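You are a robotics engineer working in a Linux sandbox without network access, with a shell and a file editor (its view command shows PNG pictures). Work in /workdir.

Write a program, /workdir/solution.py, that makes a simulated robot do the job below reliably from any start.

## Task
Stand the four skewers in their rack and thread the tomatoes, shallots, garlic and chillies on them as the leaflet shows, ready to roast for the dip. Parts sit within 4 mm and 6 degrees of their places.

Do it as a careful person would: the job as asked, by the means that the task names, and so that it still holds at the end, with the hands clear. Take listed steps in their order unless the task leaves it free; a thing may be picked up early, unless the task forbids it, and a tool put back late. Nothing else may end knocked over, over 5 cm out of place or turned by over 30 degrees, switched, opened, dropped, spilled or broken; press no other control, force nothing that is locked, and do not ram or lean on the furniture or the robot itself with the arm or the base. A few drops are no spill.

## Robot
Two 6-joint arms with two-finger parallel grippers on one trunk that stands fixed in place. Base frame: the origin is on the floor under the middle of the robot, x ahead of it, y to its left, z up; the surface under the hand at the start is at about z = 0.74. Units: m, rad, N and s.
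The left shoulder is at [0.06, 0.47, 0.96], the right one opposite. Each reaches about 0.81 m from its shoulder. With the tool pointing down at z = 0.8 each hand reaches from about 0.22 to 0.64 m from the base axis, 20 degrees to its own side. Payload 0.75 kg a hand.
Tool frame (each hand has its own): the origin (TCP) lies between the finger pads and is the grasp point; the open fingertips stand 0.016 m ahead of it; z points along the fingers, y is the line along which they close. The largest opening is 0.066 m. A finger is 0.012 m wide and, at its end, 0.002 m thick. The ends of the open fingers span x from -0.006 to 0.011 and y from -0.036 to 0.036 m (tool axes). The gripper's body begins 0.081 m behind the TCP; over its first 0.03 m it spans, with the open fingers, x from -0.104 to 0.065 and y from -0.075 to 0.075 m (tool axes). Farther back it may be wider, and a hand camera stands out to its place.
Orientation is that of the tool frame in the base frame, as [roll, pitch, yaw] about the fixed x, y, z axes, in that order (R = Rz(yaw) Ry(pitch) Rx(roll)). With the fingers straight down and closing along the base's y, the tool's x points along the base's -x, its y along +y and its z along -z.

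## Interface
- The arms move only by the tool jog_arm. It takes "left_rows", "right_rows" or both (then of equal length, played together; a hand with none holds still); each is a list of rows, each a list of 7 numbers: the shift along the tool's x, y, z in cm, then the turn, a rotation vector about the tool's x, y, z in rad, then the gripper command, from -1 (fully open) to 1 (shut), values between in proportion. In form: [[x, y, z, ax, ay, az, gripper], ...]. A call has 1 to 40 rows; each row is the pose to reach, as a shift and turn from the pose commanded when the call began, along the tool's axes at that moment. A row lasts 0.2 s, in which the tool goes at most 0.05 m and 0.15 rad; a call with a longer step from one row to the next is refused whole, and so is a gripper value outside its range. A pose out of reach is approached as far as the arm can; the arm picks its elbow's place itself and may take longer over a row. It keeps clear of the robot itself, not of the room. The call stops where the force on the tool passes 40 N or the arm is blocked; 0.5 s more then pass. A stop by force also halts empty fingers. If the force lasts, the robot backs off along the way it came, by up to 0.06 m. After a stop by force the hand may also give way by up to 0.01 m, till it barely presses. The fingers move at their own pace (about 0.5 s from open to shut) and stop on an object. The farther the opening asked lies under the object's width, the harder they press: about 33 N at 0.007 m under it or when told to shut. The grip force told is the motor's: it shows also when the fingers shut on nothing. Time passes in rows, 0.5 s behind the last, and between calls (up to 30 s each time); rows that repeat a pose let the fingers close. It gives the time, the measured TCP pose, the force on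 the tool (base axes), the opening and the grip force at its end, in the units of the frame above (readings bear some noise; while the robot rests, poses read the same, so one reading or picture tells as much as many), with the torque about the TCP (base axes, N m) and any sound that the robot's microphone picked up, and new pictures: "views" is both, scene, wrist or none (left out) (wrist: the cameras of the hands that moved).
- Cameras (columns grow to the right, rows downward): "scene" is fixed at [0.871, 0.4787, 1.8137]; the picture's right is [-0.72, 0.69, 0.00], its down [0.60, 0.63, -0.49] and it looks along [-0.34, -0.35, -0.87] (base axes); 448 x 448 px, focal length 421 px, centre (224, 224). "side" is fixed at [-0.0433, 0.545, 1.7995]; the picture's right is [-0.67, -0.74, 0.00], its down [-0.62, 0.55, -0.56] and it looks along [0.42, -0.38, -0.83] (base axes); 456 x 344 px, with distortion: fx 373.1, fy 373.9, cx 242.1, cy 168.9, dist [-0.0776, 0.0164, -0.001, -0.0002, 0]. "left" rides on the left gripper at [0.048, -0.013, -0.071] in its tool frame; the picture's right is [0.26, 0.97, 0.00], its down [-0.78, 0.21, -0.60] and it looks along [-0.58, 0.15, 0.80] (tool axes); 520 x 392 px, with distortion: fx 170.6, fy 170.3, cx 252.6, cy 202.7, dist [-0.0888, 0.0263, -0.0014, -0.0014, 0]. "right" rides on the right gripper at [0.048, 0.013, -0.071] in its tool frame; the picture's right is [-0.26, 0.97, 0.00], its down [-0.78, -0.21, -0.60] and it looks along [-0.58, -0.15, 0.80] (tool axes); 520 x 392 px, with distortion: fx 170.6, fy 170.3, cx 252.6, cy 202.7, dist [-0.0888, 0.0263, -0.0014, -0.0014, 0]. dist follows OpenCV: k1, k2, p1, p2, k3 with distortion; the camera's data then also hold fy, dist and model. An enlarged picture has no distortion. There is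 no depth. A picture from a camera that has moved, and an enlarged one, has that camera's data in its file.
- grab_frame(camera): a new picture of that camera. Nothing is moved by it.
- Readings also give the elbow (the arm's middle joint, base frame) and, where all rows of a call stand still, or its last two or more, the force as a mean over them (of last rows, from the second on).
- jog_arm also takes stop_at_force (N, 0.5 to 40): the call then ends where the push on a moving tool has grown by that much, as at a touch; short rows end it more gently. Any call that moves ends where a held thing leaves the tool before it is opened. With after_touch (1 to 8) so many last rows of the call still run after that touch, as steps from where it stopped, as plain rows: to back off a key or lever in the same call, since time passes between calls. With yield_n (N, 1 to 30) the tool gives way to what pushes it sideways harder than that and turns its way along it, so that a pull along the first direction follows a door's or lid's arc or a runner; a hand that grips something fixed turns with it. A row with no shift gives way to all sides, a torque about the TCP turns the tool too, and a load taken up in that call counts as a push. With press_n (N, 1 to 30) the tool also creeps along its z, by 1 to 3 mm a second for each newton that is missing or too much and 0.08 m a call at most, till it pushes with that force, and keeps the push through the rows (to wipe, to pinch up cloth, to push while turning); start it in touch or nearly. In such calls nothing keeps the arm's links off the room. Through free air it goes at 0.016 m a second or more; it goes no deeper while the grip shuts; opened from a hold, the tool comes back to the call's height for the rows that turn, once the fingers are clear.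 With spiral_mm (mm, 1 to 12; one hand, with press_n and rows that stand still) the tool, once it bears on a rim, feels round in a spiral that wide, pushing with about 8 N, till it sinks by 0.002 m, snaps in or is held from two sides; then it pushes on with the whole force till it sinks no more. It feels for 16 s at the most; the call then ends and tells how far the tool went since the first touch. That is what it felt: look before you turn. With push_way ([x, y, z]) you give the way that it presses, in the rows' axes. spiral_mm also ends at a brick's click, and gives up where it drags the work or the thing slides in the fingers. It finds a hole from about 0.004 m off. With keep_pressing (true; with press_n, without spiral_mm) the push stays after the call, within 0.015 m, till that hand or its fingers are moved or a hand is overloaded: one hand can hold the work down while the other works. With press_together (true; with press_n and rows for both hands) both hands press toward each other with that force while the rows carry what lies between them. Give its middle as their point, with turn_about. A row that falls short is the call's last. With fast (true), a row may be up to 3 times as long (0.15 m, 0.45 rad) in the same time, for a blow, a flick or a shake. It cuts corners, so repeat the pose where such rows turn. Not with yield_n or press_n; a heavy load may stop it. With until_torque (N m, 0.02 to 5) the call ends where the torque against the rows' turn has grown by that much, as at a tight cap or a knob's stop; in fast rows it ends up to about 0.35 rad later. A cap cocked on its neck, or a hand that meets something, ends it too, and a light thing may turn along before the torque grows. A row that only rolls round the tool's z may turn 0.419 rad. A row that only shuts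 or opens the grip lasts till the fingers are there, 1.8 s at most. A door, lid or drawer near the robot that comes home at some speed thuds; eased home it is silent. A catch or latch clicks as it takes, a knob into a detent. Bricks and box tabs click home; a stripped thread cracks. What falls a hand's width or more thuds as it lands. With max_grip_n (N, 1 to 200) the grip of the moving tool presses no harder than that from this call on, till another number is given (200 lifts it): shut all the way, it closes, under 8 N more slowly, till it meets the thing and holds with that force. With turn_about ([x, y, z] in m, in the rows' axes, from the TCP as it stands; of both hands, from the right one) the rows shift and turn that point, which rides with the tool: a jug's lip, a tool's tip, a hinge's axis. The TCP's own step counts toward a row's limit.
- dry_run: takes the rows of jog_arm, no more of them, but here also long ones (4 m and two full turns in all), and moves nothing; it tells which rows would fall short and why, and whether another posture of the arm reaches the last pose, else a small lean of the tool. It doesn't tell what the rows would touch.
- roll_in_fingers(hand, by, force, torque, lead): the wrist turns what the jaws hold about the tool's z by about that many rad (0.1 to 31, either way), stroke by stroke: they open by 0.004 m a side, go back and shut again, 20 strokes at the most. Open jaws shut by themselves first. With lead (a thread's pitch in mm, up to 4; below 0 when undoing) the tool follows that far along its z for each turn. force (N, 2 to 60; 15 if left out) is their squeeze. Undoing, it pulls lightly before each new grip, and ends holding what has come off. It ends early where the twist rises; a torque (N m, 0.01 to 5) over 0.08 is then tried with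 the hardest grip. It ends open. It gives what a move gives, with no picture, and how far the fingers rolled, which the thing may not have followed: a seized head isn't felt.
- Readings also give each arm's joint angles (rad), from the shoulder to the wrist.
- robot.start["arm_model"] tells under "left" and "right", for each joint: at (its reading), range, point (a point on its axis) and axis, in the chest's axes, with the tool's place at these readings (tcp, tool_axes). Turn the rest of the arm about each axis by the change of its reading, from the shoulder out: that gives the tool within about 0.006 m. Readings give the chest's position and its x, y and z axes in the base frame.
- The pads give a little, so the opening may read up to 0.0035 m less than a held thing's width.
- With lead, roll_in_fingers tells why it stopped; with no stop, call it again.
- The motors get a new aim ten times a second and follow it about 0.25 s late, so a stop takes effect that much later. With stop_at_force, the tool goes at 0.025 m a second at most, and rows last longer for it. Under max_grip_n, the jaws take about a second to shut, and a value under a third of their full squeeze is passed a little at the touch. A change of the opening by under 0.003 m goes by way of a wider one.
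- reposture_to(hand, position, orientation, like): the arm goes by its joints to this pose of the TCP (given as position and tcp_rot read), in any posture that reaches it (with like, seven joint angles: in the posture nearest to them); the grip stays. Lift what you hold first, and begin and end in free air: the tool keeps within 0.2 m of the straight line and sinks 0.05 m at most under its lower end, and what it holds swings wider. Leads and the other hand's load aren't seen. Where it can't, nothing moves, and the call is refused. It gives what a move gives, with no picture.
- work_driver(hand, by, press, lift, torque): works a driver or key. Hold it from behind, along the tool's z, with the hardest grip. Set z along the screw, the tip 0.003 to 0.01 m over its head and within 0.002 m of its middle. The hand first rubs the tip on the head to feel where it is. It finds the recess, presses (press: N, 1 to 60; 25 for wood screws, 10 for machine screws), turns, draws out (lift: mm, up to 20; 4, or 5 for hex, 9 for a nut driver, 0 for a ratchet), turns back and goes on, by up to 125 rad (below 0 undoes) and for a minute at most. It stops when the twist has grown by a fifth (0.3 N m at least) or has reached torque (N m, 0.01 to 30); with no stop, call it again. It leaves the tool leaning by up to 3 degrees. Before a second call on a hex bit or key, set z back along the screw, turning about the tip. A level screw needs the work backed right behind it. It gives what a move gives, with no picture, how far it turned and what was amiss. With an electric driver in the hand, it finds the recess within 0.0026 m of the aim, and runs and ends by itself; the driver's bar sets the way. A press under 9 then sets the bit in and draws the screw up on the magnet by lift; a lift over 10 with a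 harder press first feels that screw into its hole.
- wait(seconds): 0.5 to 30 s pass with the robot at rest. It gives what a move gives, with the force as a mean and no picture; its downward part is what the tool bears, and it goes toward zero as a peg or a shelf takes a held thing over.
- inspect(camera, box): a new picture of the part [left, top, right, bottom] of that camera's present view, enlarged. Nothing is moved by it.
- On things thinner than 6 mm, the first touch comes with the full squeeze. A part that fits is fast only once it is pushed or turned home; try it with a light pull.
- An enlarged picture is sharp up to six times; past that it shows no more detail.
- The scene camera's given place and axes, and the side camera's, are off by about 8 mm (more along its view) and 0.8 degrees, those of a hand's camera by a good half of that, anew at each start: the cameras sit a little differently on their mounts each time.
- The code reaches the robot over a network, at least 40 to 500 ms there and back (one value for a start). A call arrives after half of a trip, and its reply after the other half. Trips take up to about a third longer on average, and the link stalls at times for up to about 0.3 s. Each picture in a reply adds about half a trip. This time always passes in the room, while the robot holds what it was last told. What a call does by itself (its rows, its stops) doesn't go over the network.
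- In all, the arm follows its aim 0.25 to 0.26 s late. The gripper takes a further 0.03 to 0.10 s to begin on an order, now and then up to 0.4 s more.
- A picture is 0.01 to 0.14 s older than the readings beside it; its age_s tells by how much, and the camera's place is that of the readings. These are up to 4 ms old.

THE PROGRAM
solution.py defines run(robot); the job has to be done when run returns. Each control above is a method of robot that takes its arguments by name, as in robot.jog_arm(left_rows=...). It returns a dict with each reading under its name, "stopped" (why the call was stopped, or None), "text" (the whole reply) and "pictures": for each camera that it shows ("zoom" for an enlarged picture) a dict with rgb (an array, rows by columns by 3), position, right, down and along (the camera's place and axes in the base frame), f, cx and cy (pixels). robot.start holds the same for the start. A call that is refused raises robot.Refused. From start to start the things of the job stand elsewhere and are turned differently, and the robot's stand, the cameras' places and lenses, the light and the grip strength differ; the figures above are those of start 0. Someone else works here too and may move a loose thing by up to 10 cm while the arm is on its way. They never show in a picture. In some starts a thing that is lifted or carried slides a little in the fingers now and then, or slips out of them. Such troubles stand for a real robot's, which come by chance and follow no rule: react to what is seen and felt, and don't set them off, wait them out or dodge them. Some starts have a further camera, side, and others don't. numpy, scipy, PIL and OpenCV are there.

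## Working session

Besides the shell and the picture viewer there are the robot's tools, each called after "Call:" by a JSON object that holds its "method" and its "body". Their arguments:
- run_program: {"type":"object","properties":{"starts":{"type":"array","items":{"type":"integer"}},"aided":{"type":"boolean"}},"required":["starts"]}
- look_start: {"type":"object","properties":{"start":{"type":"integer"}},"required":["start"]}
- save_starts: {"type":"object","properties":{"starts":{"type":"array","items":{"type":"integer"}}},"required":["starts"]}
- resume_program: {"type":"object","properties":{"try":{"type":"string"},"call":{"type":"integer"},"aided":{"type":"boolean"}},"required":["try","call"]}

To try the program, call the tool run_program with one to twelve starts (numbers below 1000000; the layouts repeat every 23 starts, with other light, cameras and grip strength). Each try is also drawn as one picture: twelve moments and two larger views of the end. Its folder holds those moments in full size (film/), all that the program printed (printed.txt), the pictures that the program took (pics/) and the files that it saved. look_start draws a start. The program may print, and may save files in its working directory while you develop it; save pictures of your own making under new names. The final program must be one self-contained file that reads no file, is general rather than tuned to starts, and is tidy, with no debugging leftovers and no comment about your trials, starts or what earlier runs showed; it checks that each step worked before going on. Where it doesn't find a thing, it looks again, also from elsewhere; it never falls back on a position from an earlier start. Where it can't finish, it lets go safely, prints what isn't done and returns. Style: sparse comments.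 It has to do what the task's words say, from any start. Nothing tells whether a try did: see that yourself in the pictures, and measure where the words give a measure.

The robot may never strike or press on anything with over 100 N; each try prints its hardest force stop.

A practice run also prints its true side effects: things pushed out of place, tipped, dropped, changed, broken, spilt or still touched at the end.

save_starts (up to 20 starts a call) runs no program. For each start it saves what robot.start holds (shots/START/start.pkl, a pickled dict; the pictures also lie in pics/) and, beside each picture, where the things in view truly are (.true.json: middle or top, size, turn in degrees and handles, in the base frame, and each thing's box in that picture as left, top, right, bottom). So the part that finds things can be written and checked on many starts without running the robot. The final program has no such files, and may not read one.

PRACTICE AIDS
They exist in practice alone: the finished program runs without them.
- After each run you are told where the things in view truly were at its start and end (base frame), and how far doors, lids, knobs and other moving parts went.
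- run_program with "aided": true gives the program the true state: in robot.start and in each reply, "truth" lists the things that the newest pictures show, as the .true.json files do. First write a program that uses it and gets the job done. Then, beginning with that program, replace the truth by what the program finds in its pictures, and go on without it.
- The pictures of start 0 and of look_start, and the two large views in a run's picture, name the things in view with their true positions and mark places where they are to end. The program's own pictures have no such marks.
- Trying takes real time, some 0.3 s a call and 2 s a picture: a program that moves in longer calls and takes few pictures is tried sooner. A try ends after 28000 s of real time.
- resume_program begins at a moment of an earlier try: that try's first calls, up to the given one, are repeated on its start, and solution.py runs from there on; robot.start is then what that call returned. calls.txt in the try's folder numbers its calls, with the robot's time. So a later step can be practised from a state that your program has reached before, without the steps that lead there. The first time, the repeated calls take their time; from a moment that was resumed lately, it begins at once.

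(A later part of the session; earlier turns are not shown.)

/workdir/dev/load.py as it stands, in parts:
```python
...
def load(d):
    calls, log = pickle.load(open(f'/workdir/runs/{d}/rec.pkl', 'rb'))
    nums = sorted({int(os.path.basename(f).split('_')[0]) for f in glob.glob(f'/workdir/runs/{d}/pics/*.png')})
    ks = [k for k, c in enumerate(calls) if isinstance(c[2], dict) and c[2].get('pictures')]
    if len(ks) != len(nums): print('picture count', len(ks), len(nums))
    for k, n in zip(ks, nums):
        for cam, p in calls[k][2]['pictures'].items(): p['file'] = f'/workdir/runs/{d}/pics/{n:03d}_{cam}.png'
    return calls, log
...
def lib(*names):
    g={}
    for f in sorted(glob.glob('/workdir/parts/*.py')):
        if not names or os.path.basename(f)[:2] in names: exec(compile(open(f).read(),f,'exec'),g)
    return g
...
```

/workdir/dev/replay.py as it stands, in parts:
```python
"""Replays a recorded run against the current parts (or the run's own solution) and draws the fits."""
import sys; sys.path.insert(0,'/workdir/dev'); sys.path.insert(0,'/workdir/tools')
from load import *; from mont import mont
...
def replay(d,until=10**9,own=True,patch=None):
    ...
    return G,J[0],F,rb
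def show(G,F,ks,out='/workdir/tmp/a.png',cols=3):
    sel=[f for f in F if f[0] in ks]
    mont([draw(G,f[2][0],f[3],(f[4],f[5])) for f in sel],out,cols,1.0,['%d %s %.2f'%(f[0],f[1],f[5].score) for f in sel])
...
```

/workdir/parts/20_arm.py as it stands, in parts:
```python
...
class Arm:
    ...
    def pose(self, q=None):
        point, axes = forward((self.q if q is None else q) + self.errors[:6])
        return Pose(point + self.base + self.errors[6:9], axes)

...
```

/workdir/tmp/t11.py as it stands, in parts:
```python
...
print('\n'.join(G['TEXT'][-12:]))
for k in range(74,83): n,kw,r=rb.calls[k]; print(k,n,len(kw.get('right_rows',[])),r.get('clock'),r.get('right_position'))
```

View /workdir/runs/013_start3/film.png

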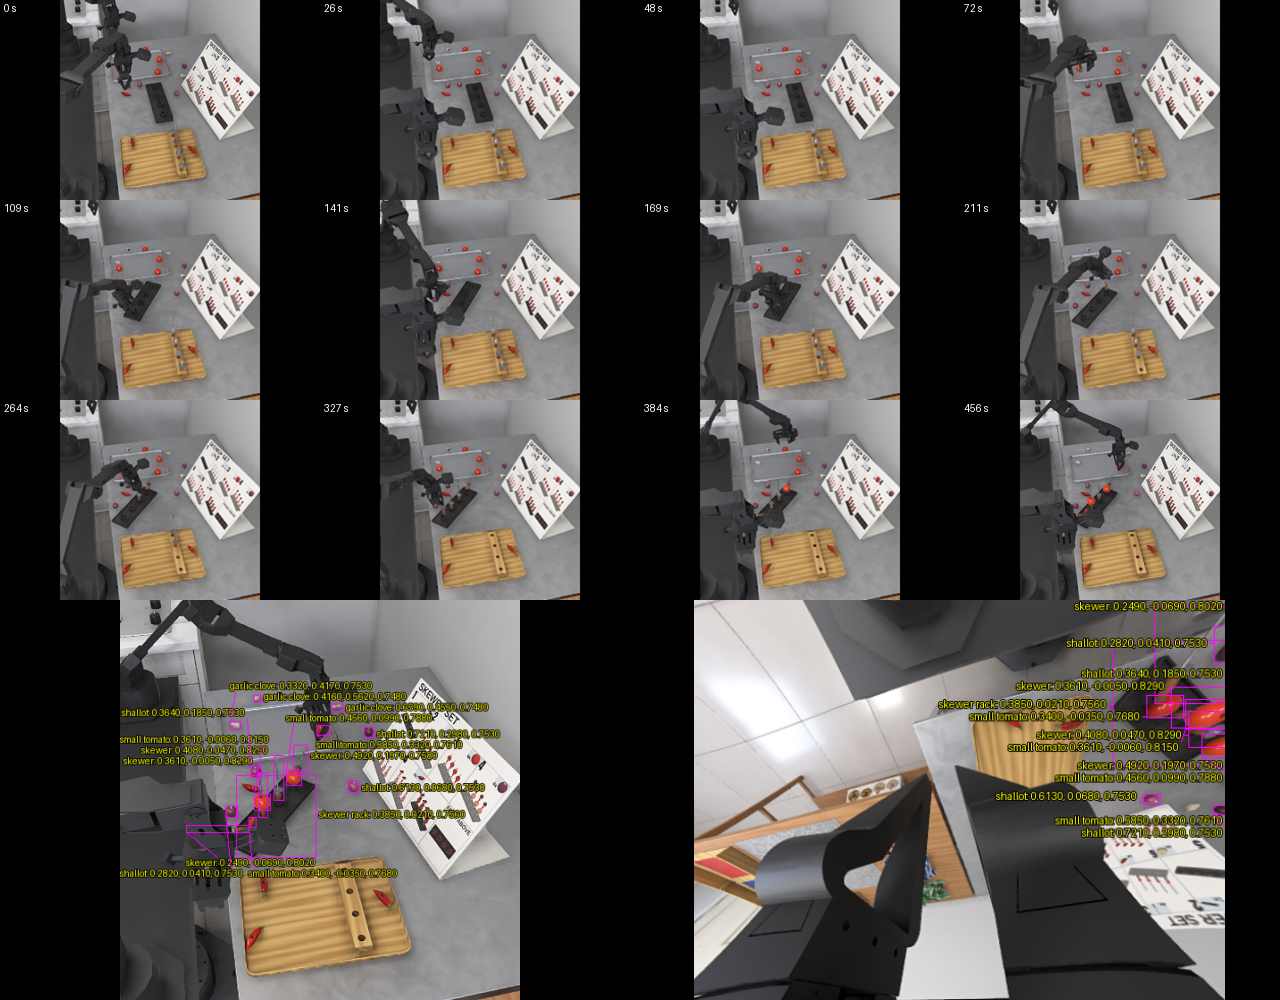

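```bash
cd /workdir && cat dev/load.py | head -30; cat > tmp/t13.py <<'E'
import sys; sys.path.insert(0,'/workdir/dev'); sys.path.insert(0,'/workdir/tools')
from replay import *
d=sys.argv[1]; a,b=int(sys.argv[2]),int(sys.argv[3])
np.set_printoptions(precision=1,suppress=True,linewidth=200)
def patch(G):
    A=G['Arm']; send=A.send; fol=A.follow
    def fol2(s,path,**o):
        q0=s.q.copy(); r=fol(s,path,**o); k=s.robot._r.k
        if a<=k<=b:
            t=np.array(path)[-1]
            print(k,s.side[0],len(path),'want',(t-q0)*1000,'miss',(s.q-t)*1000,'lead',(s.sent-t)*1000,'xyz',(s.pose().point-s.pose(t).point)*1000)
        return r
    A.follow=fol2
G,job,F,rb=replay(d,b,patch=patch)
for arm in job.arms: print(arm.side,arm.lag_error*1000, np.degrees(arm.q))
E
python tmp/t13.py 013_start3 108 215
```

```text
import pickle, cv2, numpy as np, glob, os
np.set_printoptions(precision=4, suppress=True, linewidth=200)
def load(d):
    calls, log = pickle.load(open(f'/workdir/runs/{d}/rec.pkl', 'rb'))
    nums = sorted({int(os.path.basename(f).split('_')[0]) for f in glob.glob(f'/workdir/runs/{d}/pics/*.png')})
    ks = [k for k, c in enumerate(calls) if isinstance(c[2], dict) and c[2].get('pictures')]
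    if len(ks) != len(nums): print('picture count', len(ks), len(nums))
    for k, n in zip(ks, nums):
        for cam, p in calls[k][2]['pictures'].items(): p['file'] = f'/workdir/runs/{d}/pics/{n:03d}_{cam}.png'
    return calls, log
def picture(calls, k, cam=None):
    ps = calls[k][2]['pictures']; cam = cam or list(ps)[0]
    p = dict(ps[cam]); p['rgb'] = cv2.imread(p['file'])[..., ::-1].copy(); return p
def lib(*names):
    g={}
    for f in sorted(glob.glob('/workdir/parts/*.py')):
        if not names or os.path.basename(f)[:2] in names: exec(compile(open(f).read(),f,'exec'),g)
    return g
class Fake:
    def __init__(s,calls):
        s.start=dict(calls[0][2]); s.start['pictures']={c:picture(calls,0,c) for c in ('left','right')}
def view_of(G,arms,calls,k,side):
    a=arms[side]
    j=k
    while side+'_grip_width' not in calls[j][2]: j-=1
    a.read(calls[j][2]); return G['View'](a,picture(calls,k))
109 r 28 want [ -987.5  -277.3   802.2   778.1  -937.  -1360.2] miss [  0.4   4.9  -0.8  29.3  11.4 -21.8] lead [ 2.6  4.7 10.8 -2.7 -3.2 -0.6] xyz [-0.8  3.3 -1.2]
111 r 1 want [  0.6  42.2   9.5  69.  -50.2 -83.7] miss [  0.2   4.6  -2.2  25.1  11.2 -19.9] lead [ 4.2  4.6 11.1 -5.2 -7.7  3. ] xyz [-0.2  2.9 -0.7]
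112 r 1 want [ -3.3   0.    0.  -15.4  -4.7   7.3] miss [ 3.9  0.6 -7.3 16.5 -0.8 11. ] lead [  2.4 -19.7  -6.    1.5 -11.    9.7] xyz [3.1 2.5 2.7]
113 r 1 want [ -5.9   0.    0.  -39.2  14.4  10.3] miss [  2.8   0.3  -1.3  45.2  15.  -28.2] lead [  2.4 -19.8  -6.    1.5   7.    5.3] xyz [0.  5.6 1.7]
114 r 1 want [ -1.2   0.    9.9 -14.4 -30.1  -1.1] miss [  1.4  -0.7   2.5  31.9   6.  -12.2] lead [  1.  -19.7  11.8   1.5 -10.6   3.8] xyz [-0.5  3.   0.7]
115 r 3 want [   2.    52.4   12.1  107.7  -52.7 -134.5] miss [  8.4  -0.4   6.9  49.1   0.  -35.8] lead [  9.9   2.7  10.8  -6.7 -12.7   5.2] xyz [-1.2  5.3 -0.1]
116 r 1 want [ -8.4  10.7  -5.1 -18.2  -6.2   3.2] miss [  4.9  -0.4   0.4  42.3   3.1 -19.2] lead [  1.3   2.9  -6.4   1.5 -12.7   5.3] xyz [1.  4.  1.6]
117 r 1 want [ -4.9   0.4  -0.4 -42.3  -3.1  19.2] miss [  1.8  -1.   -3.3  34.7  -2.3 -13.3] lead [ -0.7 -13.5  -5.9   1.5 -13.9   5.3] xyz [3.  1.5 2.7]
119 r 4 want [  -0.  -108.3  -31.  -293.2   83.5  313.6] miss [ -0.1   6.9   6.5  42.7  -2.4 -25.5] lead [ -0.  -23.9  -8.2  -5.1   1.    9.4] xyz [-1.   2.  -3.3]
121 r 31 want [  986.7   724.7 -1315.  -1087.3   430.   1611.2] miss [  2.2   9.9 -47.6   2.6  14.4  -2.6] lead [  6.5   0.5 -14.4  -9.1 -13.   11.8] xyz [ 2.1  6.  11.1]
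124 r 3 want [ -2.2   2.1  68.  -10.3 -45.8  13.9] miss [ -1.6   2.1 -26.6  -0.5   7.3   4.8] lead [ -1.4  -3.5   8.4 -10.1 -13.   12.9] xyz [3.4 2.6 8.7]
125 r 1 want [ 1.8  0.  21.1  0.9 -1.9 -5.3] miss [  0.3  -0.1 -11.6  -0.2  -4.7   4.3] lead [  5.7 -32.3  10.3  -4.5 -14.1   6.5] xyz [1.4 2.9 5.4]
126 r 1 want [ -1.3   0.    0.    7.2  17.5 -11.5] miss [-0.4 -0.8  2.3  2.3  3.3  0.4] lead [ -0.7 -32.3  -8.   -7.6   2.    4.8] xyz [-0.4 -0.9 -0.8]
127 r 1 want [-0.1  0.   0.  -0.7 -5.7 -2.1] miss [ -0.2   1.2 -33.7   3.6   7.4   1.5] lead [ -0.1 -32.3  -8.   -4.9 -12.3   4.6] xyz [ 2.8  4.6 12.1]
128 r 2 want [  1.5  -2.3  48.5 -12.6 -23.2   7.8] miss [ -0.2   2.4 -24.3  -0.6   6.9   4.9] lead [  5.5 -49.3  11.4  -9.9 -12.3  10.9] xyz [2.4 2.8 7.6]
129 r 1 want [ 0.5  0.  18.3  0.9 -1.2 -5.4] miss [-0.7 -0.7 -6.   0.  -9.1  4.2] lead [  1.8 -32.3  12.1  -5.1 -11.1   4.6] xyz [1.6 2.2 3.9]
131 r 4 want [  0.   19.3  23.1 -11.3 -40.9  16. ] miss [-0.4 -5.  -4.5 -6.1 -7.6 -0.4] lead [  0.   -4.4  12.5  -9.6 -13.7   9. ] xyz [2.1 1.9 6.4]
132 r 3 want [ 0.8 16.7 24.3 -0.3 -9.4  5. ] miss [  0.1 -15.2 -20.4 -12.2  -7.6   3.7] lead [  5.1  -2.3  12.8  -2.2 -10.6   9.1] xyz [ 5.   5.7 20.3]
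133 r 4 want [-0.1 20.6 23.5  9.6 -0.5 -0.2] miss [ -0.5 -21.7 -16.3  -6.5  -2.5  -2.9] lead [-0.1  0.7 12.9 -8.2 -2.7  1.3] xyz [ 4.4  4.9 22.2]
134 r 3 want [ 0.5 21.7 16.3  6.5  2.5  2.9] miss [ -0.1 -24.9  -2.7 -10.6 -16.7   5.3] lead [ 3.1  0.7 13.  -5.6  0.7  7.6] xyz [ 3.9  4.8 20.6]
137 r 4 want [  0.  -40.1 -73.6  30.8 109.7 -43. ] miss [ -0.5  -6.5 -13.1   4.1  -0.5  -1.1] lead [  0.  -49.4 -10.9  -5.6   0.7   2.9] xyz [ 1.2  2.3 10. ]
139 r 27 want [-748.8 -616.9 1111.4  300.2 -164.5 -555.4] miss [ -5.7   1.1   0.2  26.3   3.7 -16.1] lead [-0.8  2.9 12.9 -7.  -7.6  3.4] xyz [-0.8  0.4 -0.7]
141 r 1 want [  6.1  34.3  14.8 -22.8 -54.1  12. ] miss [  1.3   1.9   2.3  27.3  -5.3 -17.8] lead [ 5.6  2.9 12.7 -7.2 -9.1  5.5] xyz [-0.8  3.6 -1.1]
142 r 1 want [ -3.1   0.    0.  -19.2   0.1   8.7] miss [ 2.6 -0.3 -5.2 14.9  2.2 -6.5] lead [  1.5 -21.8  -6.3  -7.2   0.    5.5] xyz [0.8 3.3 1.8]
143 r 1 want [ -2.4   0.    0.  -17.    7.9   8.5] miss [ 2.9 -0.7  0.1 15.4 -9.4 -6.9] lead [  1.5 -21.8  -6.3 -10.3   0.9   8.1] xyz [1.  3.4 1.1]
144 r 1 want [ -2.7   0.    0.  -16.1   9.7   7.6] miss [ 2.6 -0.4 -1.3 15.9 -7.9 -7.5] lead [  1.5 -21.8  -6.3 -12.2   0.9  10.8] xyz [1.2 3.4 1.3]
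145 r 4 want [ -1.1  44.8  23.4 -15.5 -61.5   6.8] miss [ -0.   -4.6   0.9  28.9   2.6 -17.8] lead [  1.5   2.1  11.8 -12.2  -7.   10.8] xyz [-0.9  2.9  1.9]
146 r 1 want [  0.   12.9   1.8 -27.7 -13.6  16.4] miss [  0.   -4.5   4.2  27.7  -0.8 -19.2] lead [  0.    3.9  11.4 -12.2  -8.   10.8] xyz [-1.4  2.5  1.1]
148 r 4 want [  0.  -86.2 -41.2 -13.8 127.   16.6] miss [ -5.3   1.4   1.4  21.8  -0.9 -14.1] lead [  0.  -28.8  -5.4 -12.2   4.   10.8] xyz [-0.3  0.1 -0.9]
150 r 27 want [ 800.3  520.8 -917.9 -373.3  445.7  942.7] miss [-1.6 -2.1 -1.3 -3.9 -2.1  6.4] lead [  5.1   3.6  -7.9 -12.2  -7.7  12.7] xyz [ 1.8 -0.1  2.1]
153 r 2 want [  2.3  10.4  29.7  -1.7 -32.8   6.2] miss [ 0.5 -1.8 -2.9 -8.   0.4  7.5] lead [  5.8   4.4   9.9 -10.6  -7.7  10.1] xyz [1.4 0.3 2.5]
154 r 1 want [-1.   0.   0.  10.1  3.9 -9.5] miss [-0.5  0.7 -8.  -7.5  4.5  4.2] lead [  1.1 -30.2  -7.4  -7.8   4.4   5.4] xyz [2.  0.1 2.5]
155 r 1 want [-0.6  0.   0.  11.7  3.9 -8.9] miss [-1.8 -1.6 -0.4 -0.5 -2.1  4. ] lead [  0.6 -30.2  -7.4  -4.8   2.6   3.7] xyz [ 1.3 -0.1  1.3]
156 r 1 want [  3.    0.   15.3  -4.9 -13.9   2.3] miss [-1.5  2.   0.1 -3.4  1.1 -0.4] lead [  5.6 -30.2  11.1  -7.4  -7.9   7.1] xyz [ 1.1 -1.2 -1.2]
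157 r 1 want [ 2.4  0.   0.   0.8 -2.3  2.8] miss [ -0.6  -2.6 -20.3  -0.5   5.3   1.4] lead [  6.2 -30.2  -7.4  -2.4  -8.3   7.3] xyz [2.6 3.3 8.6]
158 r 1 want [ 0.1  0.  21.6  1.8 -5.  -2.3] miss [-1.2  1.2 -2.8  1.1 -0.6 -0.7] lead [  0.6 -30.2  11.1  -4.6  -8.3   2.2] xyz [0.8 0.3 0.2]
160 r 4 want [ -0.   19.5  24.3  -7.4 -41.9  14.7] miss [ -1.9   0.3 -14.9   0.9  10.1  -8.3] lead [ 0.   4.9 11.8 -6.1 -8.1  6.8] xyz [2.  0.9 4.5]
161 r 2 want [  3.2  14.   23.3  -5.7 -27.6  16. ] miss [ -1.5   3.  -14.2  -1.7   8.3  -0.8] lead [  6.4   4.8  12.3  -6.4 -11.2  10.1] xyz [2.1 0.8 2.8]
162 r 1 want [  1.5   2.2  18.1  -0.1 -17.    4. ] miss [ -1.1   2.2 -12.5  -0.1   3.    0.7] lead [  7.    3.6  12.6  -0.2 -13.   10.4] xyz [1.9 1.7 2.9]
163 r 1 want [ 1.1 -2.2 12.5  0.1 -3.  -0.7] miss [ -1.3 -13.1  11.3   1.2 -12.2  -0. ] lead [  5.2 -44.9  12.8  -0.5 -14.1   1.1] xyz [0.6 0.6 4.8]
166 r 4 want [  0.  -47.4 -63.4  18.8 106.3 -36.8] miss [-1.  -6.7 -5.7 -3.4  1.1  2.1] lead [  0.  -43.5  -7.4  -5.    3.4   2.4] xyz [1.8 0.7 6.3]
168 r 21 want [-660.9 -433.7  803.   263.5 -390.4 -738.2] miss [ -0.1  -5.6   7.8  21.1 -10.5  -7.9] lead [ 1.5  4.3  8.2 -5.7 -9.3 10.1] xyz [-1.2  2.4  0.9]
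170 r 1 want [  5.2  36.   12.7 -25.2 -40.2  16.6] miss [ 4.1 -3.4  1.5 13.3 -6.5  1. ] lead [ 7.   4.3  5.  -5.7 -5.  10.1] xyz [-0.5  3.8  1.6]
171 r 1 want [ -4.6   0.    0.  -11.4   5.6  -2.7] miss [ -1.5  -0.6   1.4  21.8  -6.2 -20.6] lead [  1.6 -23.   -6.5  -9.4   3.    1.6] xyz [-0.1  2.   0.2]
172 r 1 want [  0.2   0.    0.  -16.6   3.8  14.2] miss [ -1.    0.5  -2.5  17.7   0.  -11. ] lead [  0.5 -23.   -6.5  -9.4   3.    9.7] xyz [0.1 1.8 0.5]
173 r 4 want [  2.7  46.1  18.7 -27.  -58.5  21.9] miss [ -0.9  -4.3   1.4  21.2  -3.4 -14.3] lead [ 5.4  5.4  4.4 -9.4 -2.5 12. ] xyz [-0.2  2.   1.9]
174 r 1 want [  0.9  12.1   1.4 -21.6  -7.2  14.8] miss [ 3.4 -2.9 -0.6  4.4  1.6 11.1] lead [  3.3   6.1   2.8 -11.7  -1.1  13.4] xyz [-0.6  2.1  1.5]
175 r 1 want [ -3.4   2.9   0.6  -4.4  -1.6 -11.1] miss [ 2.5 -0.9 -0.8 16.4  2.5 -9.1] lead [  2.2   6.5  -2.1 -13.   -1.7   4.4] xyz [-1.3  2.8  0.5]
177 r 4 want [ -0.  -80.9 -41.1   2.8 122.   -3.5] miss [-1.6 -6.5  2.1 15.4  2.4  0.8] lead [  0.  -30.   -4.3  -3.7   3.    6. ] xyz [-1.   0.9  2.4]
179 r 23 want [ 674.6  221.4 -387.7 -270.2  272.7  785.4] miss [  1.2 -16.5  10.9 -11.7   0.1   9.2] lead [  5.7   6.    4.  -13.   -1.7   9. ] xyz [ 0.2 -2.1  6. ]
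182 r 2 want [ -0.5  34.3   3.7   5.4 -31.2   2.2] miss [ 0.9 -8.4  4.6 -8.5  3.   7.3] lead [ 1.2  6.2  3.9 -5.8 -1.7  5.3] xyz [ 0.3 -1.3  3.3]
183 r 1 want [-2.1  0.   0.  11.1 -4.5 -9.5] miss [ 2.2  0.7 -1.3 -9.5  3.7 12.5] lead [  2.2 -26.7  -7.   -5.8  -2.9   5.7] xyz [ 0.3 -0.3  0.3]
185 r 4 want [  0.   25.1  19.7  -9.6 -43.   16. ] miss [ -0.8  -1.7 -12.3  -4.4   7.1  -5.7] lead [ 0.   6.3  2.1 -8.3 -2.9  2.4] xyz [2.5 1.7 4.8]
186 r 3 want [ -0.3  24.7  17.4   6.1 -32.    3.8] miss [-2.2 -1.2 -9.6 -0.5  4.4  2. ] lead [ 0.7  6.3  6.4 -2.  -5.7  4.6] xyz [2.3 1.3 3.6]
187 r 2 want [  2.2   7.5  12.8  -1.8 -13.5   1.5] miss [-2.  -1.5 -6.8 -2.5 -1.1 -1. ] lead [ 5.2  6.3  9.  -6.6 -7.5  3.8] xyz [2.5 1.5 3.2]
188 r 1 want [2.  1.5 6.8 2.5 1.1 1. ] miss [-1.1  0.1 -7.3 -3.   6.   0.5] lead [ 5.2  6.3 10.6 -1.8  1.5  2.5] xyz [1.7 0.4 2.2]
191 r 4 want [  0.  -61.8 -50.2  23.1 107.6 -38.7] miss [-4.7 -3.3 -6.1  1.8 -3.4  6.6] lead [  0.  -36.5  -6.   -1.8   2.    5.7] xyz [3.1 1.  4. ]
193 r 18 want [-503.6 -101.2  221.8   23.6 -141.4 -150.9] miss [ -3.6  -4.6  -5.8  14.9   6.6 -11.1] lead [ 2.2  6.7 10.6 -5.6 -7.1  3.8] xyz [0.5 0.4 3.5]
195 r 1 want [ 12.6  30.2  29.1 -29.5 -52.   38.3] miss [  0.   -3.5  -7.5  10.9   6.5 -11. ] lead [ 5.2  6.7 11.5 -5.6 -9.7  3.8] xyz [0.5 1.8 3.6]
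196 r 4 want [ -0.   41.9  27.  -26.7 -62.5  33. ] miss [-1.5  0.6 -0.8  6.9 -2.1 -6.1] lead [  0.    6.7  12.1  -9.3 -12.2   8.2] xyz [ 0.3  0.4 -0.2]
197 r 1 want [ 1.5  6.4  3.6 -9.9 -7.4 10.1] miss [ 0.3 -2.4 -1.1  4.1  0.8  0.8] lead [  5.2   6.5  12.4 -11.6 -11.3  10.7] xyz [0.  0.8 1.4]
198 r 1 want [-0.3  2.4  1.1 -4.1 -0.8 -0.8] miss [ 0.4 -1.9 -0.4  6.6 -2.  -8.4] lead [  0.8   6.6   7.9 -13.   -6.5   1.6] xyz [-0.1  1.3  1. ]
200 r 4 want [  0.  -72.7 -42.3  29.2 111.4 -41. ] miss [ 0.  -3.7  2.1 10.7 -2.6 -1.8] lead [  0.  -32.8  -4.4  -2.5   3.4   3. ] xyz [-0.9  1.4  1. ]
202 r 13 want [ 590.5  -47.3   81.9 -193.8  138.4  675.6] miss [  1.2  -3.   -4.3 -14.2   7.9   9.1] lead [  5.1 -30.2  12.6 -13.    4.4  10.4] xyz [ 2.  -0.2  3.5]
205 r 2 want [ -2.1  25.4  15.5   4.5 -38.8   7. ] miss [  1.7 -10.9   6.3  -9.9  -3.9  13.5] lead [  3.6   6.9  12.7  -5.1 -11.7   6.7] xyz [ 0.4 -0.1  4. ]
206 r 1 want [ -3.8   0.    0.   13.5  -0.  -17.2] miss [ 2.2 -1.3 -5.7 -5.4  1.4  0.4] lead [  3.6 -23.5  -6.4  -5.1  -0.2   3.8] xyz [0.6 1.9 2.6]
207 r 1 want [ -1.8   0.   15.7   0.2 -14.4   5.2] miss [  1.7  -0.3  -3.3 -12.    1.1   5.5] lead [  2.8 -23.4  10.2  -0.4 -10.1   1.3] xyz [1.5 0.9 1.8]
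208 r 1 want [-1.8  0.   0.  13.7  3.6 -7.4] miss [  1.7  -0.1  -6.3 -11.2  -0.6   6.5] lead [  2.8 -23.4  -6.4  -3.    1.3   3.6] xyz [1.8 2.2 2.6]
209 r 1 want [-1.   0.  11.2  7.3 -5.7 -1.9] miss [ 0.4 -0.4 -1.1 -6.3 -3.9  3.9] lead [  1.9 -23.4  11.3   1.5 -10.5   3.6] xyz [1.1 1.1 0.9]
210 r 1 want [-0.8  0.   0.   7.8  5.4 -5.6] miss [ 1.4 -0.3 -7.6 -5.3  0.6  8.7] lead [  1.4 -23.4  -6.4   4.1   1.5   3.6] xyz [1.2 2.4 2.7]
212 r 4 want [  0.   30.1  17.6 -16.3 -43.   26.3] miss [-1.1 -6.  -7.6 -5.6  4.1 -3. ] lead [ 0.   7.  11.7 -7.3 -9.  -0.9] xyz [2.4 1.7 5.4]
213 r 3 want [  1.2  37.4   5.6   4.9 -10.4   4.9] miss [ -1.9 -27.   -4.9 -17.2  -1.7   1. ] lead [  4.6   7.   12.2   6.2 -10.6   0.3] xyz [ 5.2  3.7 15.5]
214 r 3 want [ 1.9 34.3  7.8 13.4 -7.4  4.8] miss [ -1.  -29.1  -5.  -16.1  -0.   -1.4] lead [ 4.6  7.  12.2  6.2 -9.9 -0.1] xyz [ 4.7  4.1 16.4]
215 r 3 want [ 1.  29.1  5.  16.1  0.   1.4] miss [ -0.8 -27.1  -4.7 -17.3  -1.5   6.8] lead [ 4.6  7.  12.4  6.2  0.   0.5] xyz [ 4.7  4.1 15.4]
left [[ 2.9 -4.5  0.8 -1.  -0.6  5.6]
 [ 7.2 -9.9 -4.8 -0.7  3.3  1.5]] [ -0.5 -32.1 116.    1.3  98.7  -0.9]
right [[ 5.8 11.9  9.4 -2.  -6.1  7.1]
 [ 1.6 12.  11.6  3.2 -2.5 -5.7]] [ 65.9  28.3  94.  -26.2  50.5  82.5]
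```

```bash
cd /workdir && cat runs/013_start14/log.txt | cut -c1-120 | grep -v "~load\|~rack" | head -120
```

```text
60 survey [4, 4, 4, 4] [2, 2]
60   drag cost 7.6
60 rack [0.47 5.56e-05 0.741] 91.5 [0.407 -0.0166 0.741] 72.5 1
60 chilli [0.349 -0.132 0.748] right [0 0] False 4.4 94.9
62     ~spot chilli 0.95/80 [0.3 0 0.1] [-0.1 0.1 0.1]
66   shut -1.3 15.4 15.8 [0.4 -1.4 -1.7]
76     ~spot chilli 0.91/80 [-0.4 0.3 -1.4] [0.2 0.1 0]
76   drag cost 6.1
76 rack [0.47 5.56e-05 0.741] 91.5 [0.407 -0.0166 0.741] 72.5 0
82   rack grip right [-0.0334 0 0.0324] 27.9
84   drawn [2.1 -1.3 1.1]
89   rack now [0.41 -0.0178 0.74] 72.4
89   drag cost 2.4
89 skewer [0.537 -0.425 0.745] right [20.0 28.0] True 0.738 163.8
91     ~spot skewer 0.79/121 [0 0.8 -0.2] [-0.1 1.0 0.0]
97   shut -0.362 2.7 4.0 [-0.951 0.0688 -0.573]
105   entered 0 True [0.2 0.0 17.5]
107   stood [-0.629 -0.671 0.648]
111     ~skewer 0.84/110 [-0.1 0.2 -0.1] [-0.1 -0.1 0]
111 skewer [0.535 -0.365 0.745] right [30.0 20.0] True 0.594 202.7
113     ~spot skewer 0.83/118 [-0.9 0.7 0.1] [-0.2 0.6 0]
117   shut 1.2 2.5 4.0 [0.172 0.0977 0.238]
126   entered 0 True [-1.0 -0.7 12.6]
129   stood [0.3 1.1 1.4]
133     ~skewer 0.95/110 [-0.4 0.6 0] [-0.4 0.5 0]
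133 skewer [0.533 -0.305 0.745] right [30.0 20.0] True 0.594 241.7
135     ~spot skewer 0.81/118 [-0.2 0.7 0.3] [-0.2 0.4 0]
139   shut 0.594 2.5 4.0 [-1.1 0.4 -1.0]
151   entered 0 True [-1.2 -0.5 18.4]
154   stood [0.9 0.8 1.5]
158     ~skewer 0.94/110 [0 0.9 0.2] [-0.3 0.6 0]
158 skewer [0.531 -0.245 0.745] right [0.0 20.0] True 0.594 282.0
160     ~spot skewer 0.80/118 [-1.1 0.3 0.1] [0 0.7 0]
165   shut -2.5 2.5 4.0 [-0.9 -0.9 -2.3]
167 no hold?
173   entered 0 True [0.2 1.5 17.4]
175   stood [0.4 1.1 0.0]
179     ~skewer 0.95/110 [0 0.9 0] [0.2 0.7 0]
179 tomato [0.344 0.382 0.761] left [10.0 28.0] True 0.765 56.5
182     ~spot tomato 0.92/80 [-0.1 0.5 0.3] [-0.3 -0.2 0]
186   shut -0.716 36.3 40.0 [-0.0 1.2 -0.8]
188 no hold?
192     ~skewer 0.91/106 [1.8 3.9 0.0] [0.3 0.4 0]
195   entered 0.0831 True [-2.1 0.6 -6.4]
198   down 1.9 [-0.182 0.946 0.0722] [0.152 -0.00859 0.234]
202     ~on tomato 0.84/80 [0.1 0.6 2.2] [-0.5 0.1 0]
202 tomato [0.734 0.369 0.757] left [0.0 42.0] True 1.1 358.4
204     ~spot tomato 0.73/80 [0.9 1.2 0.4] [-0.2 -0.1 0]
209   shut -1.4 36.4 40.0 [1.6 -0.8 -0.6]
211 no hold?
215     ~skewer 0.94/96 [1.2 2.9 0.1] [0.1 0.3 0]
219   entered 0.0919 True [0.2 0.4 -3.7]
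222   down 0 [-0.302 -0.316 0.68] [-0.151 -0.0329 0.109]
226     ~on tomato 0.91/53 [-0.9 -0.5 1.5] [-0.5 -0.3 0]
226 tomato [0.38 0.54 0.757] left [90.0 42.0] True 1.1 401.1
228     ~spot tomato 0.95/80 [-0.1 0.5 0.6] [0 0.2 0]
232   shut 0.287 36.0 40.0 [-0.12 -0.31 -0.209]
238     ~skewer 0.91/96 [1.0 3.0 0.1] [0.1 0.1 0]
242   entered 0.000229 True [0.2 -0.7 -3.5]
245   down 0 [0.0105 0.137 0.188] [0.0964 -0.00114 0.176]
249     ~on tomato 0.95/57 [-0.5 -0.3 1.7] [0 -0.6 0]
249 tomato [0.415 0.214 0.761] left [270.0 50.0] True 1.5 443.0
251     ~spot tomato 0.52/80 [0.5 -1.1 -0.3] [0.2 1.8 -0.1]
253     ~spot tomato 0.58/80 [-1.1 3.2 1.1] [-0.3 1.9 0.0]
253 tomato [0.417 0.209 0.759] left [210.0 50.0] True 1.5 451.4
255     ~spot tomato 0.68/80 [-4.4 2.6 0.6] [-2.3 -1.4 0.1]
259   shut -0.677 33.0 39.9 [0.5 -1.8 -1.3]
261 no hold?
266     ~skewer 0.97/67 [0.3 2.4 0.0] [-0.3 -0.1 0]
269   entered 0 True [-0.4 1.4 -4.5]
272   down 0 [-2.8 -0.9 -2.1] [0.115 0.0443 -0.419]
276     ~on tomato 0.24/51 [0.4 2.1 0.1] [-1.4 0.1 0.0]
276 shallot [0.352 0.3 0.758] left [160.0 0.0] True 0.472 496.0
278     ~spot shallot 0.68/80 [-0.4 5.0 0.6] [-0.2 0.0 8.1]
282   shut -0.00385 26.9 28.3 [0.3 0.1 -1.2]
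289     ~skewer 0.00/0 [0 0 0] [0 0 0]
292   entered 0 True [0.0 0.3 -3.3]
295   down 0 [2.8 3.4 0.9] [0.472 -0.202 0.142]
299     ~on shallot 0.20/80 [-0.1 0.3 0.5] [-0.3 0 -0.2]
299 shallot [0.566 0.509 0.753] left [160.0 10.0] True 0.536 542.1
302     ~spot shallot 0.65/80 [0.1 -1.1 -0.1] [0.0 0.1 22.9]
302 shallot [0.566 0.507 0.753] left [160.0 10.0] True 0.536 555.0
304     ~spot shallot 0.67/80 [0.2 0.9 0.8] [-0.2 0.0 -4.1]
308   shut -0.062 26.6 28.3 [0.8 1.5 -0.5]
310 no hold?
314     ~skewer 0.94/31 [-1.2 -1.6 0.0] [1.3 -0.4 0.0]
320   entered 0.096 True [0.4 0.9 -2.7]
323   down 0 [0.45 0.426 0.809] [-0.158 -0.0508 0.138]
327     ~on shallot 0.87/80 [0.3 0.3 2.2] [-0.4 0.2 -2.9]
327 shallot [0.572 0.00702 0.754] right [250.0 35.0] True 1.2 320.6
330     ~spot shallot 0.92/80 [-0.7 -0.5 -0.8] [0.1 -0.3 -8.5]
334   shut -3.9 29.5 30.4 [-0.2 -2.0 -4.0]
336 no hold?
340     ~skewer 0.95/48 [0.6 -2.1 0.0] [0.2 -0.4 0]
345   entered 0 True [0.1 -0.5 -1.8]
348   down 0 [-0.455 -0.95 -0.677] [-0.00505 -0.0183 -0.0243]
352     ~on shallot 0.17/80 [-1.0 1.6 -0.9] [-0.4 -0.6 0.9]
352 shallot [0.638 0.0307 0.754] left [230.0 50.0] True 5.8 602.8
355     ~spot shallot 0.55/80 [0.2 0.1 -0.2] [0.0 0.2 45.7]
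357     ~spot shallot 0.56/80 [0.4 1.5 -2.0] [0.0 0.1 1.2]
357 shallot [0.638 0.03 0.756] left [230.0 50.0] True 5.5 659.3
359     ~spot shallot 0.47/80 [0.9 0.5 -2.5] [-0.1 0.2 50.9]
361     ~spot shallot 0.56/80 [0.5 0.1 -2.5] [0.0 0.3 39.8]
361 shallot [0.637 0.0301 0.756] left [230.0 50.0] True 5.5 663.7
363     ~spot shallot 0.57/80 [0.6 -0.3 -2.4] [-0.1 0.2 45.4]
365     ~spot shallot 0.53/80 [0.0 1.3 -2.6] [-0.1 0.2 53.0]
365 shallot [0.638 0.0281 0.756] left [230.0 50.0] True 5.5 668.1
367     ~spot shallot 0.57/80 [0.1 1.6 -2.4] [0.0 0.1 55.1]
369     ~spot shallot 0.59/80 [0.5 0.3 -2.6] [-0.1 0.4 42.8]
369 shallot [0.638 0.0294 0.756] left [230.0 50.0] True 5.5 672.5
371     ~spot shallot 0.52/80 [0.6 0.8 -2.8] [-0.1 0.0 -93.2]
373     ~spot shallot 0.55/80 [1.2 -0.7 -2.7] [-0.1 0.2 45.2]
373 shallot [0.637 0.0306 0.756] left [230.0 50.0] True 5.5 677.0
375     ~spot shallot 0.57/80 [1.2 -0.7 -2.5] [0.0 0.2 47.4]
377     ~spot shallot 0.51/80 [0.9 -0.3 -2.4] [-0.1 0.3 42.0]
Traceback (most recent call last):
  File "solution.py", line 1638, in run
    try: _run(rec)
         ~~~~^^^^^
  File "solution.py", line 1594, in run
```

```bash
cd /workdir && cat tools/plot.py | head -30; cat > tmp/t14.py <<'E'
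import sys; sys.path.insert(0,'/workdir/dev'); sys.path.insert(0,'/workdir/tools')
from load import *
from scipy.spatial.transform import Rotation as R
G=lib('10','20')
np.set_printoptions(precision=1,suppress=True,linewidth=200)
def series(d,side):
    calls,_=load(d); st=calls[0][2]
    base=np.array(st['arm_model'][side]['point'][1])+st['chest position']
    out=[]; cmd=None
    def rd(r): return G['inverse'](np.array(r[side+'_position'])-base,R.from_euler('xyz',r[side+'_tcp_rot']).as_matrix())
    q=rd(st)
    for k,(n,kw,r) in enumerate(calls):
        if n=='reposture_to' and kw['hand']==side:
            cmd=(np.array(kw['position'])-base,R.from_euler('xyz',kw['orientation']).as_matrix()); q=rd(r)
            print('reposture',k,r['clock'])
        if n=='jog_arm' and side+'_rows' in kw and cmd is not None:
            rows=np.array(kw[side+'_rows'])
            path=G['inverse'](cmd[0]+rows[:,:3]@cmd[1].T/100,cmd[1]@R.from_rotvec(rows[:,3:6]).as_matrix())
            q0=G['inverse'](*cmd)
            cmd=G['forward'](path[-1]); q1=rd(r)
            out.append(dict(k=k,rows=rows,path=np.r_[[q0],path],before=q,q=q1,cmd=cmd,by=kw['_by'],stopped=r['stopped'],text=r['text'],force=r[side+'_contact_force'],moment=r[side+'_moment'])); q=q1
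    return out
if __name__=='__main__':
  for o in series(sys.argv[1],sys.argv[2]):
    if len(o['rows'])>6:
        q=o['q']; n=q+G['SAG']*G['joint_loads'](q); p,a=G['forward'](n)
        print(o['k'],len(o['rows']),(o['cmd'][0]-p)*1000,G['logm'](o['cmd'][1]@a.T)*1000,(o['path'][-1]-n)*1000,np.sign(o['path'][-1]-o['path'][-4]).astype(int), 'short' in o['text'])
E
python tmp/t14.py 013_start3 right
```

```text
import cv2,numpy as np
def plot(series,xl,yl,title='',size=(500,380)):
    w,h=size; im=np.full((h,w,3),255,np.uint8)
    f=lambda x,y:(int(35+(x-xl[0])/(xl[1]-xl[0])*(w-45)),int(h-20-(y-yl[0])/(yl[1]-yl[0])*(h-35)))
    for x in np.linspace(*xl,7): cv2.line(im,f(x,yl[0]),f(x,yl[1]),(225,225,225)); cv2.putText(im,'%.3g'%x,(f(x,0)[0]-10,h-5),0,0.35,(0,0,0))
    for y in np.linspace(*yl,9): cv2.line(im,f(xl[0],y),f(xl[1],y),(225,225,225)); cv2.putText(im,'%.3g'%y,(1,f(0,y)[1]+3),0,0.35,(0,0,0))
    for xs,ys,c,mode in series:
        P=[f(x,y) for x,y in zip(xs,ys)]
        if mode=='l': cv2.polylines(im,[np.array(P,np.int32)],0,c,1,cv2.LINE_AA)
        else:
            for p in P: cv2.circle(im,p,2,c,-1 if mode=='o' else 1,cv2.LINE_AA)
    cv2.putText(im,title,(60,12),0,0.45,(0,0,0)); return im
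reposture 2 1.6
3 12 [-4.  -0.3  2.1] [-4.5 -0.2 -0.5] [  3.3 -12.7   0.9  -4.6  11.7   3.2] [-1 -1  1 -1  1 -1] False
36 7 [ 0.8 -0.7 -9.4] [ 2.3 15.3  1.5] [ -1.6  19.3   9.    0.1 -12.8  -3.2] [-1  1  1  1 -1 -1] False
38 7 [ 1.7  2.2 -6.9] [ 2.5 16.6 -0.7] [ 3.5 19.7 -9.3  2.5  4.8  6. ] [ 1  1 -1  1  1  1] False
40 10 [ 0.3  2.3 -8.5] [-9.4 13.4  9.5] [ 5.  16.7 -2.5 -3.3  2.3 -5.1] [ 1  1 -1 -1  1 -1] False
43 13 [-4.  -0.2  2.4] [ 4.1 -8.1  2.2] [  6.8 -18.3  11.8  -3.1  -2.5   5.8] [ 1 -1  1 -1 -1  1] False
45 8 [ 1.6  3.1 -5.1] [-15.    7.4   0.3] [  1.5  25.8 -18.1  -1.7   9.2  -0.1] [ 1  1 -1 -1  1  1] False
47 10 [ 0.7  1.2 -8.3] [-7.9  7.5  5.6] [ 0.1 13.1  4.4  0.9 -6.6 -5.4] [-1  1 -1  1 -1 -1] False
50 7 [ 0.2 -2.7 10.5] [ 17.2 -12.8  -2.9] [ -5.7 -21.1   9.7   8.3  -8.   -5.3] [-1 -1  1  1 -1  1] False
52 10 [-1.6 -1.5 11.1] [11.4 -7.1  8.9] [  0.1 -19.2  -1.6   2.2   9.3  -7.1] [ 1 -1  1 -1  1 -1] False
54 7 [  0.9   3.  -13.6] [-11.8   3.    2.6] [  1.6  22.2  -0.   -3.1 -10.5   0.1] [ 1  1 -1 -1 -1  1] False
57 10 [ 0.9 -0.2  8.2] [16.3 -3.4 -1.9] [ -3.4 -15.7   0.4   6.5  -0.5  -4.3] [ 1 -1  1  1 -1  1] False
59 7 [ 1.7 -2.1 11.2] [ 10.2 -13.7   1. ] [ -4.4  -5.8 -26.6  -2.8  15.6  -7.2] [-1 -1 -1 -1  1 -1] False
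61 17 [ 0.3  0.8 -8.1] [-7.5  9.3  1.7] [  0.7  25.7 -23.6  -0.4   9.9   0.7] [-1  1 -1  1 -1 -1] False
70 21 [-10.4   6.3   8.7] [ 15.2  -7.7 -51.6] [ 28.1 -22.9  12.  -17.   -0.3  90.4] [ 1 -1  1 -1 -1  1] False
77 22 [-39.4   5.3   1.9] [ 25.7  -8.9 -53. ] [  -5.4 -139.3   73.5   26.8   54.7   54.6] [-1 -1  1  1  1 -1] False
94 27 [-12.4   4.1   4.3] [ 12.3  -4.  -46.3] [ 22.4 -32.   45.1   1.1 -26.9  67.9] [ 1  1 -1 -1 -1 -1] False
102 21 [-20.5   6.4  12.6] [ 13.3  -0.1 -65.6] [ 41.6 -44.9  36.8   0.1  -4.7 107.3] [ 1 -1  1 -1 -1  1] False
109 29 [-35.5  -2.5  -3. ] [ 21.7   8.  -53.2] [  0.4 -90.  149.4 104.8 -53.  -57.6] [ 1  1  1  1 -1 -1] False
121 32 [-7.  -1.3  2.7] [ 11.   -7.4 -51.2] [ 20.1 -31.8  57.3 -63.9 -18.9 104.2] [-1  1 -1 -1 -1  1] False
139 29 [-32.1  -3.5  -2.5] [ 13.6   6.  -50.1] [ 14.  -84.9 139.7  -7.2 -56.6  67.7] [ 1  1  1  1 -1 -1] False
150 28 [-8.9  3.7  6.5] [  9.  -12.2 -48.2] [ 24.9  -9.3  -0.5 -31.3  16.7  79.1] [-1  1 -1 -1 -1  1] False
168 22 [-26.6  -4.8  -1.4] [ 10.6  10.1 -51.4] [ 16.8 -70.9 116.1 -18.  -40.5  82.2] [ 1  1  1 -1 -1  1] False
179 24 [-11.6   4.9  -1.4] [ -2.2  -1.4 -46.5] [ 31.1   6.1  -5.7 -23.9  21.1  84.8] [-1  1  1 -1 -1  1] False
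193 20 [-26.   -4.3  -5.3] [  6.7   8.5 -48.2] [ 24.5 -60.2 117.7 -24.3 -38.9  96.4] [ 1  1  1 -1 -1  1] False
202 14 [-15.5   4.5  16.7] [ 29.9 -20.4 -46.7] [ 42.4 -36.    3.7 -18.6  31.8  92. ] [ 1  1 -1 -1  1  1] False
220 24 [-39.3   8.6   2.5] [ 20.5 -12.3 -46.4] [  18.7 -142.6   73.7   22.3   53.3   71.1] [-1 -1  1  1  1 -1] False
```

```bash
cd /workdir && cat > tmp/t15.py <<'E'
import sys; sys.path.insert(0,'/workdir/tmp')
from t14 import *
for d in ('013_start0','013_start3','013_start14'):
    calls,_=load(d)
    for k,(n,kw,r) in enumerate(calls):
        if isinstance(r,dict) and r.get('stopped'): print(d,k,n,kw['_by'][:4],r['stopped'])
calls,_=load('013_start3')
for k in range(62,77):
    n,kw,r=calls[k]; print(k,n,kw['_by'][:3],len(kw.get('right_rows',[])),r['text'][:260].replace('\n',' | ') if k in (68,69,70,72) else '')
E
python tmp/t15.py; python tmp/t14.py 013_start0 left | awk 'NR%3==0' | cut -c1-150
```

```text
013_start3 70 jog_arm ['send', 'follow', 'draw_rack', 'place_rack'] stopped in row 21 (right hand): the held thing left the tool; the commanded pose is now the measured one
62 grab_frame ['look', 'draw_rack', 'place_rack'] 0 
63 jog_arm ['send', 'follow', 'move'] 3 
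64 jog_arm ['send', 'follow', 'settle'] 2 
65 jog_arm ['send', 'follow', 'settle'] 2 
66 jog_arm ['send', 'follow', 'settle'] 2 
67 jog_arm ['send', 'follow', 'move'] 5 
68 jog_arm ['send', 'follow', 'move'] 2 clock: 101.8 | left_position: [0.2455, 0.4681, 1.0764] | left_tcp_rot: [-3.14, -0.005, 3.14] | left_contact_force: [0.3, -0.6, -0.3] | left_moment: [0.05, -0.1, -0.02] | left_grip_width: 0.0661 | left_finger_force: 0.0 | left_joint angles: [0.009, -0.569, 0.0, 2.035, 0.002,
69 jog_arm ['send', 'set_opening', 'draw_rack'] 6 clock: 103.8 | left_position: [0.2455, 0.4681, 1.0764] | left_tcp_rot: [-3.14, -0.005, 3.14] | left_contact_force: [-0.1, -0.2, 0.0] | left_mean force: [0.01, -0.34, -0.18] | left_moment: [0.0, -0.1, -0.01] | left_grip_width: 0.0661 | left_finger_force: 0.0 | left_joint angle
70 jog_arm ['send', 'follow', 'draw_rack'] 21 clock: 108.6 | left_position: [0.2454, 0.4681, 1.0764] | left_tcp_rot: [-3.14, -0.005, 3.14] | left_contact_force: [-0.6, -0.6, -0.4] | left_moment: [0.03, -0.03, 0.04] | left_grip_width: 0.0661 | left_finger_force: 0.1 | left_joint angles: [0.009, -0.569, 0.0, 2.035, 0.002
71 jog_arm ['send', 'follow', 'draw_rack'] 2 
72 jog_arm ['send', 'rest', 'draw_rack'] 1 clock: 110.5 | left_position: [0.2454, 0.4681, 1.0764] | left_tcp_rot: [-3.14, -0.005, 3.14] | left_contact_force: [0.8, -1.0, 0.5] | left_moment: [0.03, -0.06, 0.0] | left_grip_width: 0.0661 | left_finger_force: 0.1 | left_joint angles: [0.009, -0.569, 0.0, 2.035, 0.002, 1
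73 jog_arm ['send', 'set_opening', 'draw_rack'] 3 
74 jog_arm ['send', 'follow', 'move'] 6 
75 jog_arm ['send', 'set_opening', 'draw_rack'] 3 
76 grab_frame ['look', 'draw_rack', 'place_rack'] 0 
7 7 [ 2.5  2.7 -2. ] [5.3 3.1 6.3] [ 4.2 13.6 -7.9  6.7 -1.3 -4.9] [ 1  1 -1  1 -1 -1] False
14 15 [0.3 1.3 6.6] [ -8.6 -13.8   5.9] [  4.9 -18.3   5.6  -6.3  -2.2   2.8] [ 1 -1  1 -1 -1  1] False
21 10 [ 2.4 -0.5 -9.8] [11.8 10.7 -4.5] [ 3.2 21.2 -4.9 -0.9 -0.3  7.5] [ 1  1 -1 -1 -1  1] False
28 25 [-2.2 -0.4  8.3] [-17.7  -7.3  -4.8] [ -2.7 -13.8  -3.7  -3.9  -1.    1.9] [-1 -1 -1 -1  1  1] False
62 27 [ 1.1 -0.7 -9.4] [ 7.   8.7 -3.3] [  1.5  24.9 -14.1  -2.3   0.1   5.5] [-1  1 -1  1 -1 -1] False
75 22 [-3.4  2.1  0.7] [-1.1  4.3 -3.7] [11.9 -8.2  2.7 -1.3  9.4 15.7] [ 1 -1  1  1  1  1] False
180 7 [ -0.2   2.1 -12.1] [24.7  6.7 -2.4] [-0.2 18.8 12.2  3.3 -5.8 -0.2] [ 0  1  1 -1 -1 -1] False
188 19 [ -1.6   2.9 -11. ] [15.8 10.4 -2.5] [ 0.4 22.2  6.2  9.6 -8.4 -6.9] [ 1  1  1  1 -1 -1] False
209 10 [ 0.7 -0.8 14.9] [-13.9 -18.1   4.9] [ -0.4 -15.9 -16.1   0.4   6.1  -8.9] [ 1 -1 -1  1  1 -1] False
224 8 [ -1.4   1.4 -11.8] [15.2 16.5  1.9] [-0.2 19.1  6.7 -2.4 -3.8  2. ] [ 1  1  1 -1 -1  1] False
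233 27 [-4.3 -2.7 -6.5] [-15.   12.6   2.4] [ 2.1 15.3 12.  -7.  -7.8  8. ] [-1  1  1 -1 -1  1] False
253 12 [ -2.4   3.  -13. ] [12.7 19.6  9.2] [ 1.  19.5  9.2 -9.3 -7.4  4.3] [ 1  1  1 -1 -1  1] False
268 19 [-2.1 -1.4 -9.3] [14.6  7.5 -6.3] [-5.8 16.   3.1  2.6 -2.9  0.2] [-1  1 -1  1  1  1] False
282 20 [-2.3  2.  -8.6] [14.8 16.6 -2.9] [ 0.  23.5 -1.2 -2.   0.2  4.3] [ 0  1  1 -1 -1  1] False
306 8 [ -0.2   0.8 -11.1] [14.4 11.6 -2. ] [ 0.  13.1 11.9  2.2 -6.3  3.1] [ 0  1 -1 -1  1 -1] False
322 29 [ -0.3   0.5 -10.6] [16.8  5.  -3.9] [-0.4 17.8  7.7  3.8 -8.4 -0.7] [ 1  1  1  1 -1 -1] False
339 8 [ 0.7 -1.7 10.9] [-17.2 -10.2  -4.7] [ -0.2 -15.7  -9.9  -0.8   4.2   6.9] [-1 -1 -1 -1  1  1] False
352 24 [  0.5  -2.  -12.2] [ 5.5 14.  -0. ] [-1.2 23.1 -3.1 -4.4 -5.5  0.7] [-1  1 -1 -1 -1 -1] False
364 8 [-0.9 -0.1 14.3] [-18.8 -16.5   0.3] [  0.5 -25.4   4.4  -6.1  -3.1   1.7] [ 0 -1 -1  1  1 -1] False
388 13 [ -2.6   0.4 -12. ] [12.   4.5 -1.1] [-4.1 20.3  0.7  1.3 -8.2 -3.5] [ 1  1 -1  1 -1  1] False
411 22 [ -1.7   1.3 -14.4] [ 2.  16.8 -0.2] [ 1.8 25.4 -3.7  0.2 -4.5  2.6] [ 1  1 -1 -1 -1  1] False
442 11 [-1.2 -0.8 10.5] [-10.5  -8.1  -0.2] [ -0.9 -16.4  -1.5  -3.4   4.3  -4.1] [-1 -1  1  1  1 -1] False
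549 31 [ -1.2   2.3 -11.7] [12.6 -3.8 -5.4] [ -3.1   9.7  22.7   8.6 -18.9  -9.7] [ 1  1 -1  1 -1 -1] False
572 29 [-2.8  1.9  1. ] [ 4.6 -1.4  4. ] [ 5.1 -9.9  2.9  4.6  5.6  1.9] [ 1 -1  1  1  1 -1] False
```

```bash
cd /workdir && time python dev/replay.py 013_start0 171 218 234 311 283 324 377 445 532
```

```text
diverged at 165 jog_arm grab_frameTraceback (most recent call last):
  File "/workdir/dev/replay.py", line 60, in <module>
    ks=[int(a) for a in sys.argv[2:]]; G,job,F,rb=replay(sys.argv[1],max(ks)); show(G,F,ks)
                                                                               ~~~~^^^^^^^^
  File "/workdir/dev/replay.py", line 58, in show
    mont([draw(G,f[2][0],f[3],(f[4],f[5])) for f in sel],out,cols,1.0,['%d %s %.2f'%(f[0],f[1],f[5].score) for f in sel])
    ~~~~^^^^^^^^^^^^^^^^^^^^^^^^^^^^^^^^^^^^^^^^^^^^^^^^^^^^^^^^^^^^^^^^^^^^^^^^^^^^^^^^^^^^^^^^^^^^^^^^^^^^^^^^^^^^^^^^^
  File "/workdir/tools/mont.py", line 5, in mont
    h=max(i.shape[0] for i in ims); w=max(i.shape[1] for i in ims)
ValueError: max() iterable argument is empty

real	0m13.813s
user	0m19.030s
sys	0m0.597s
```

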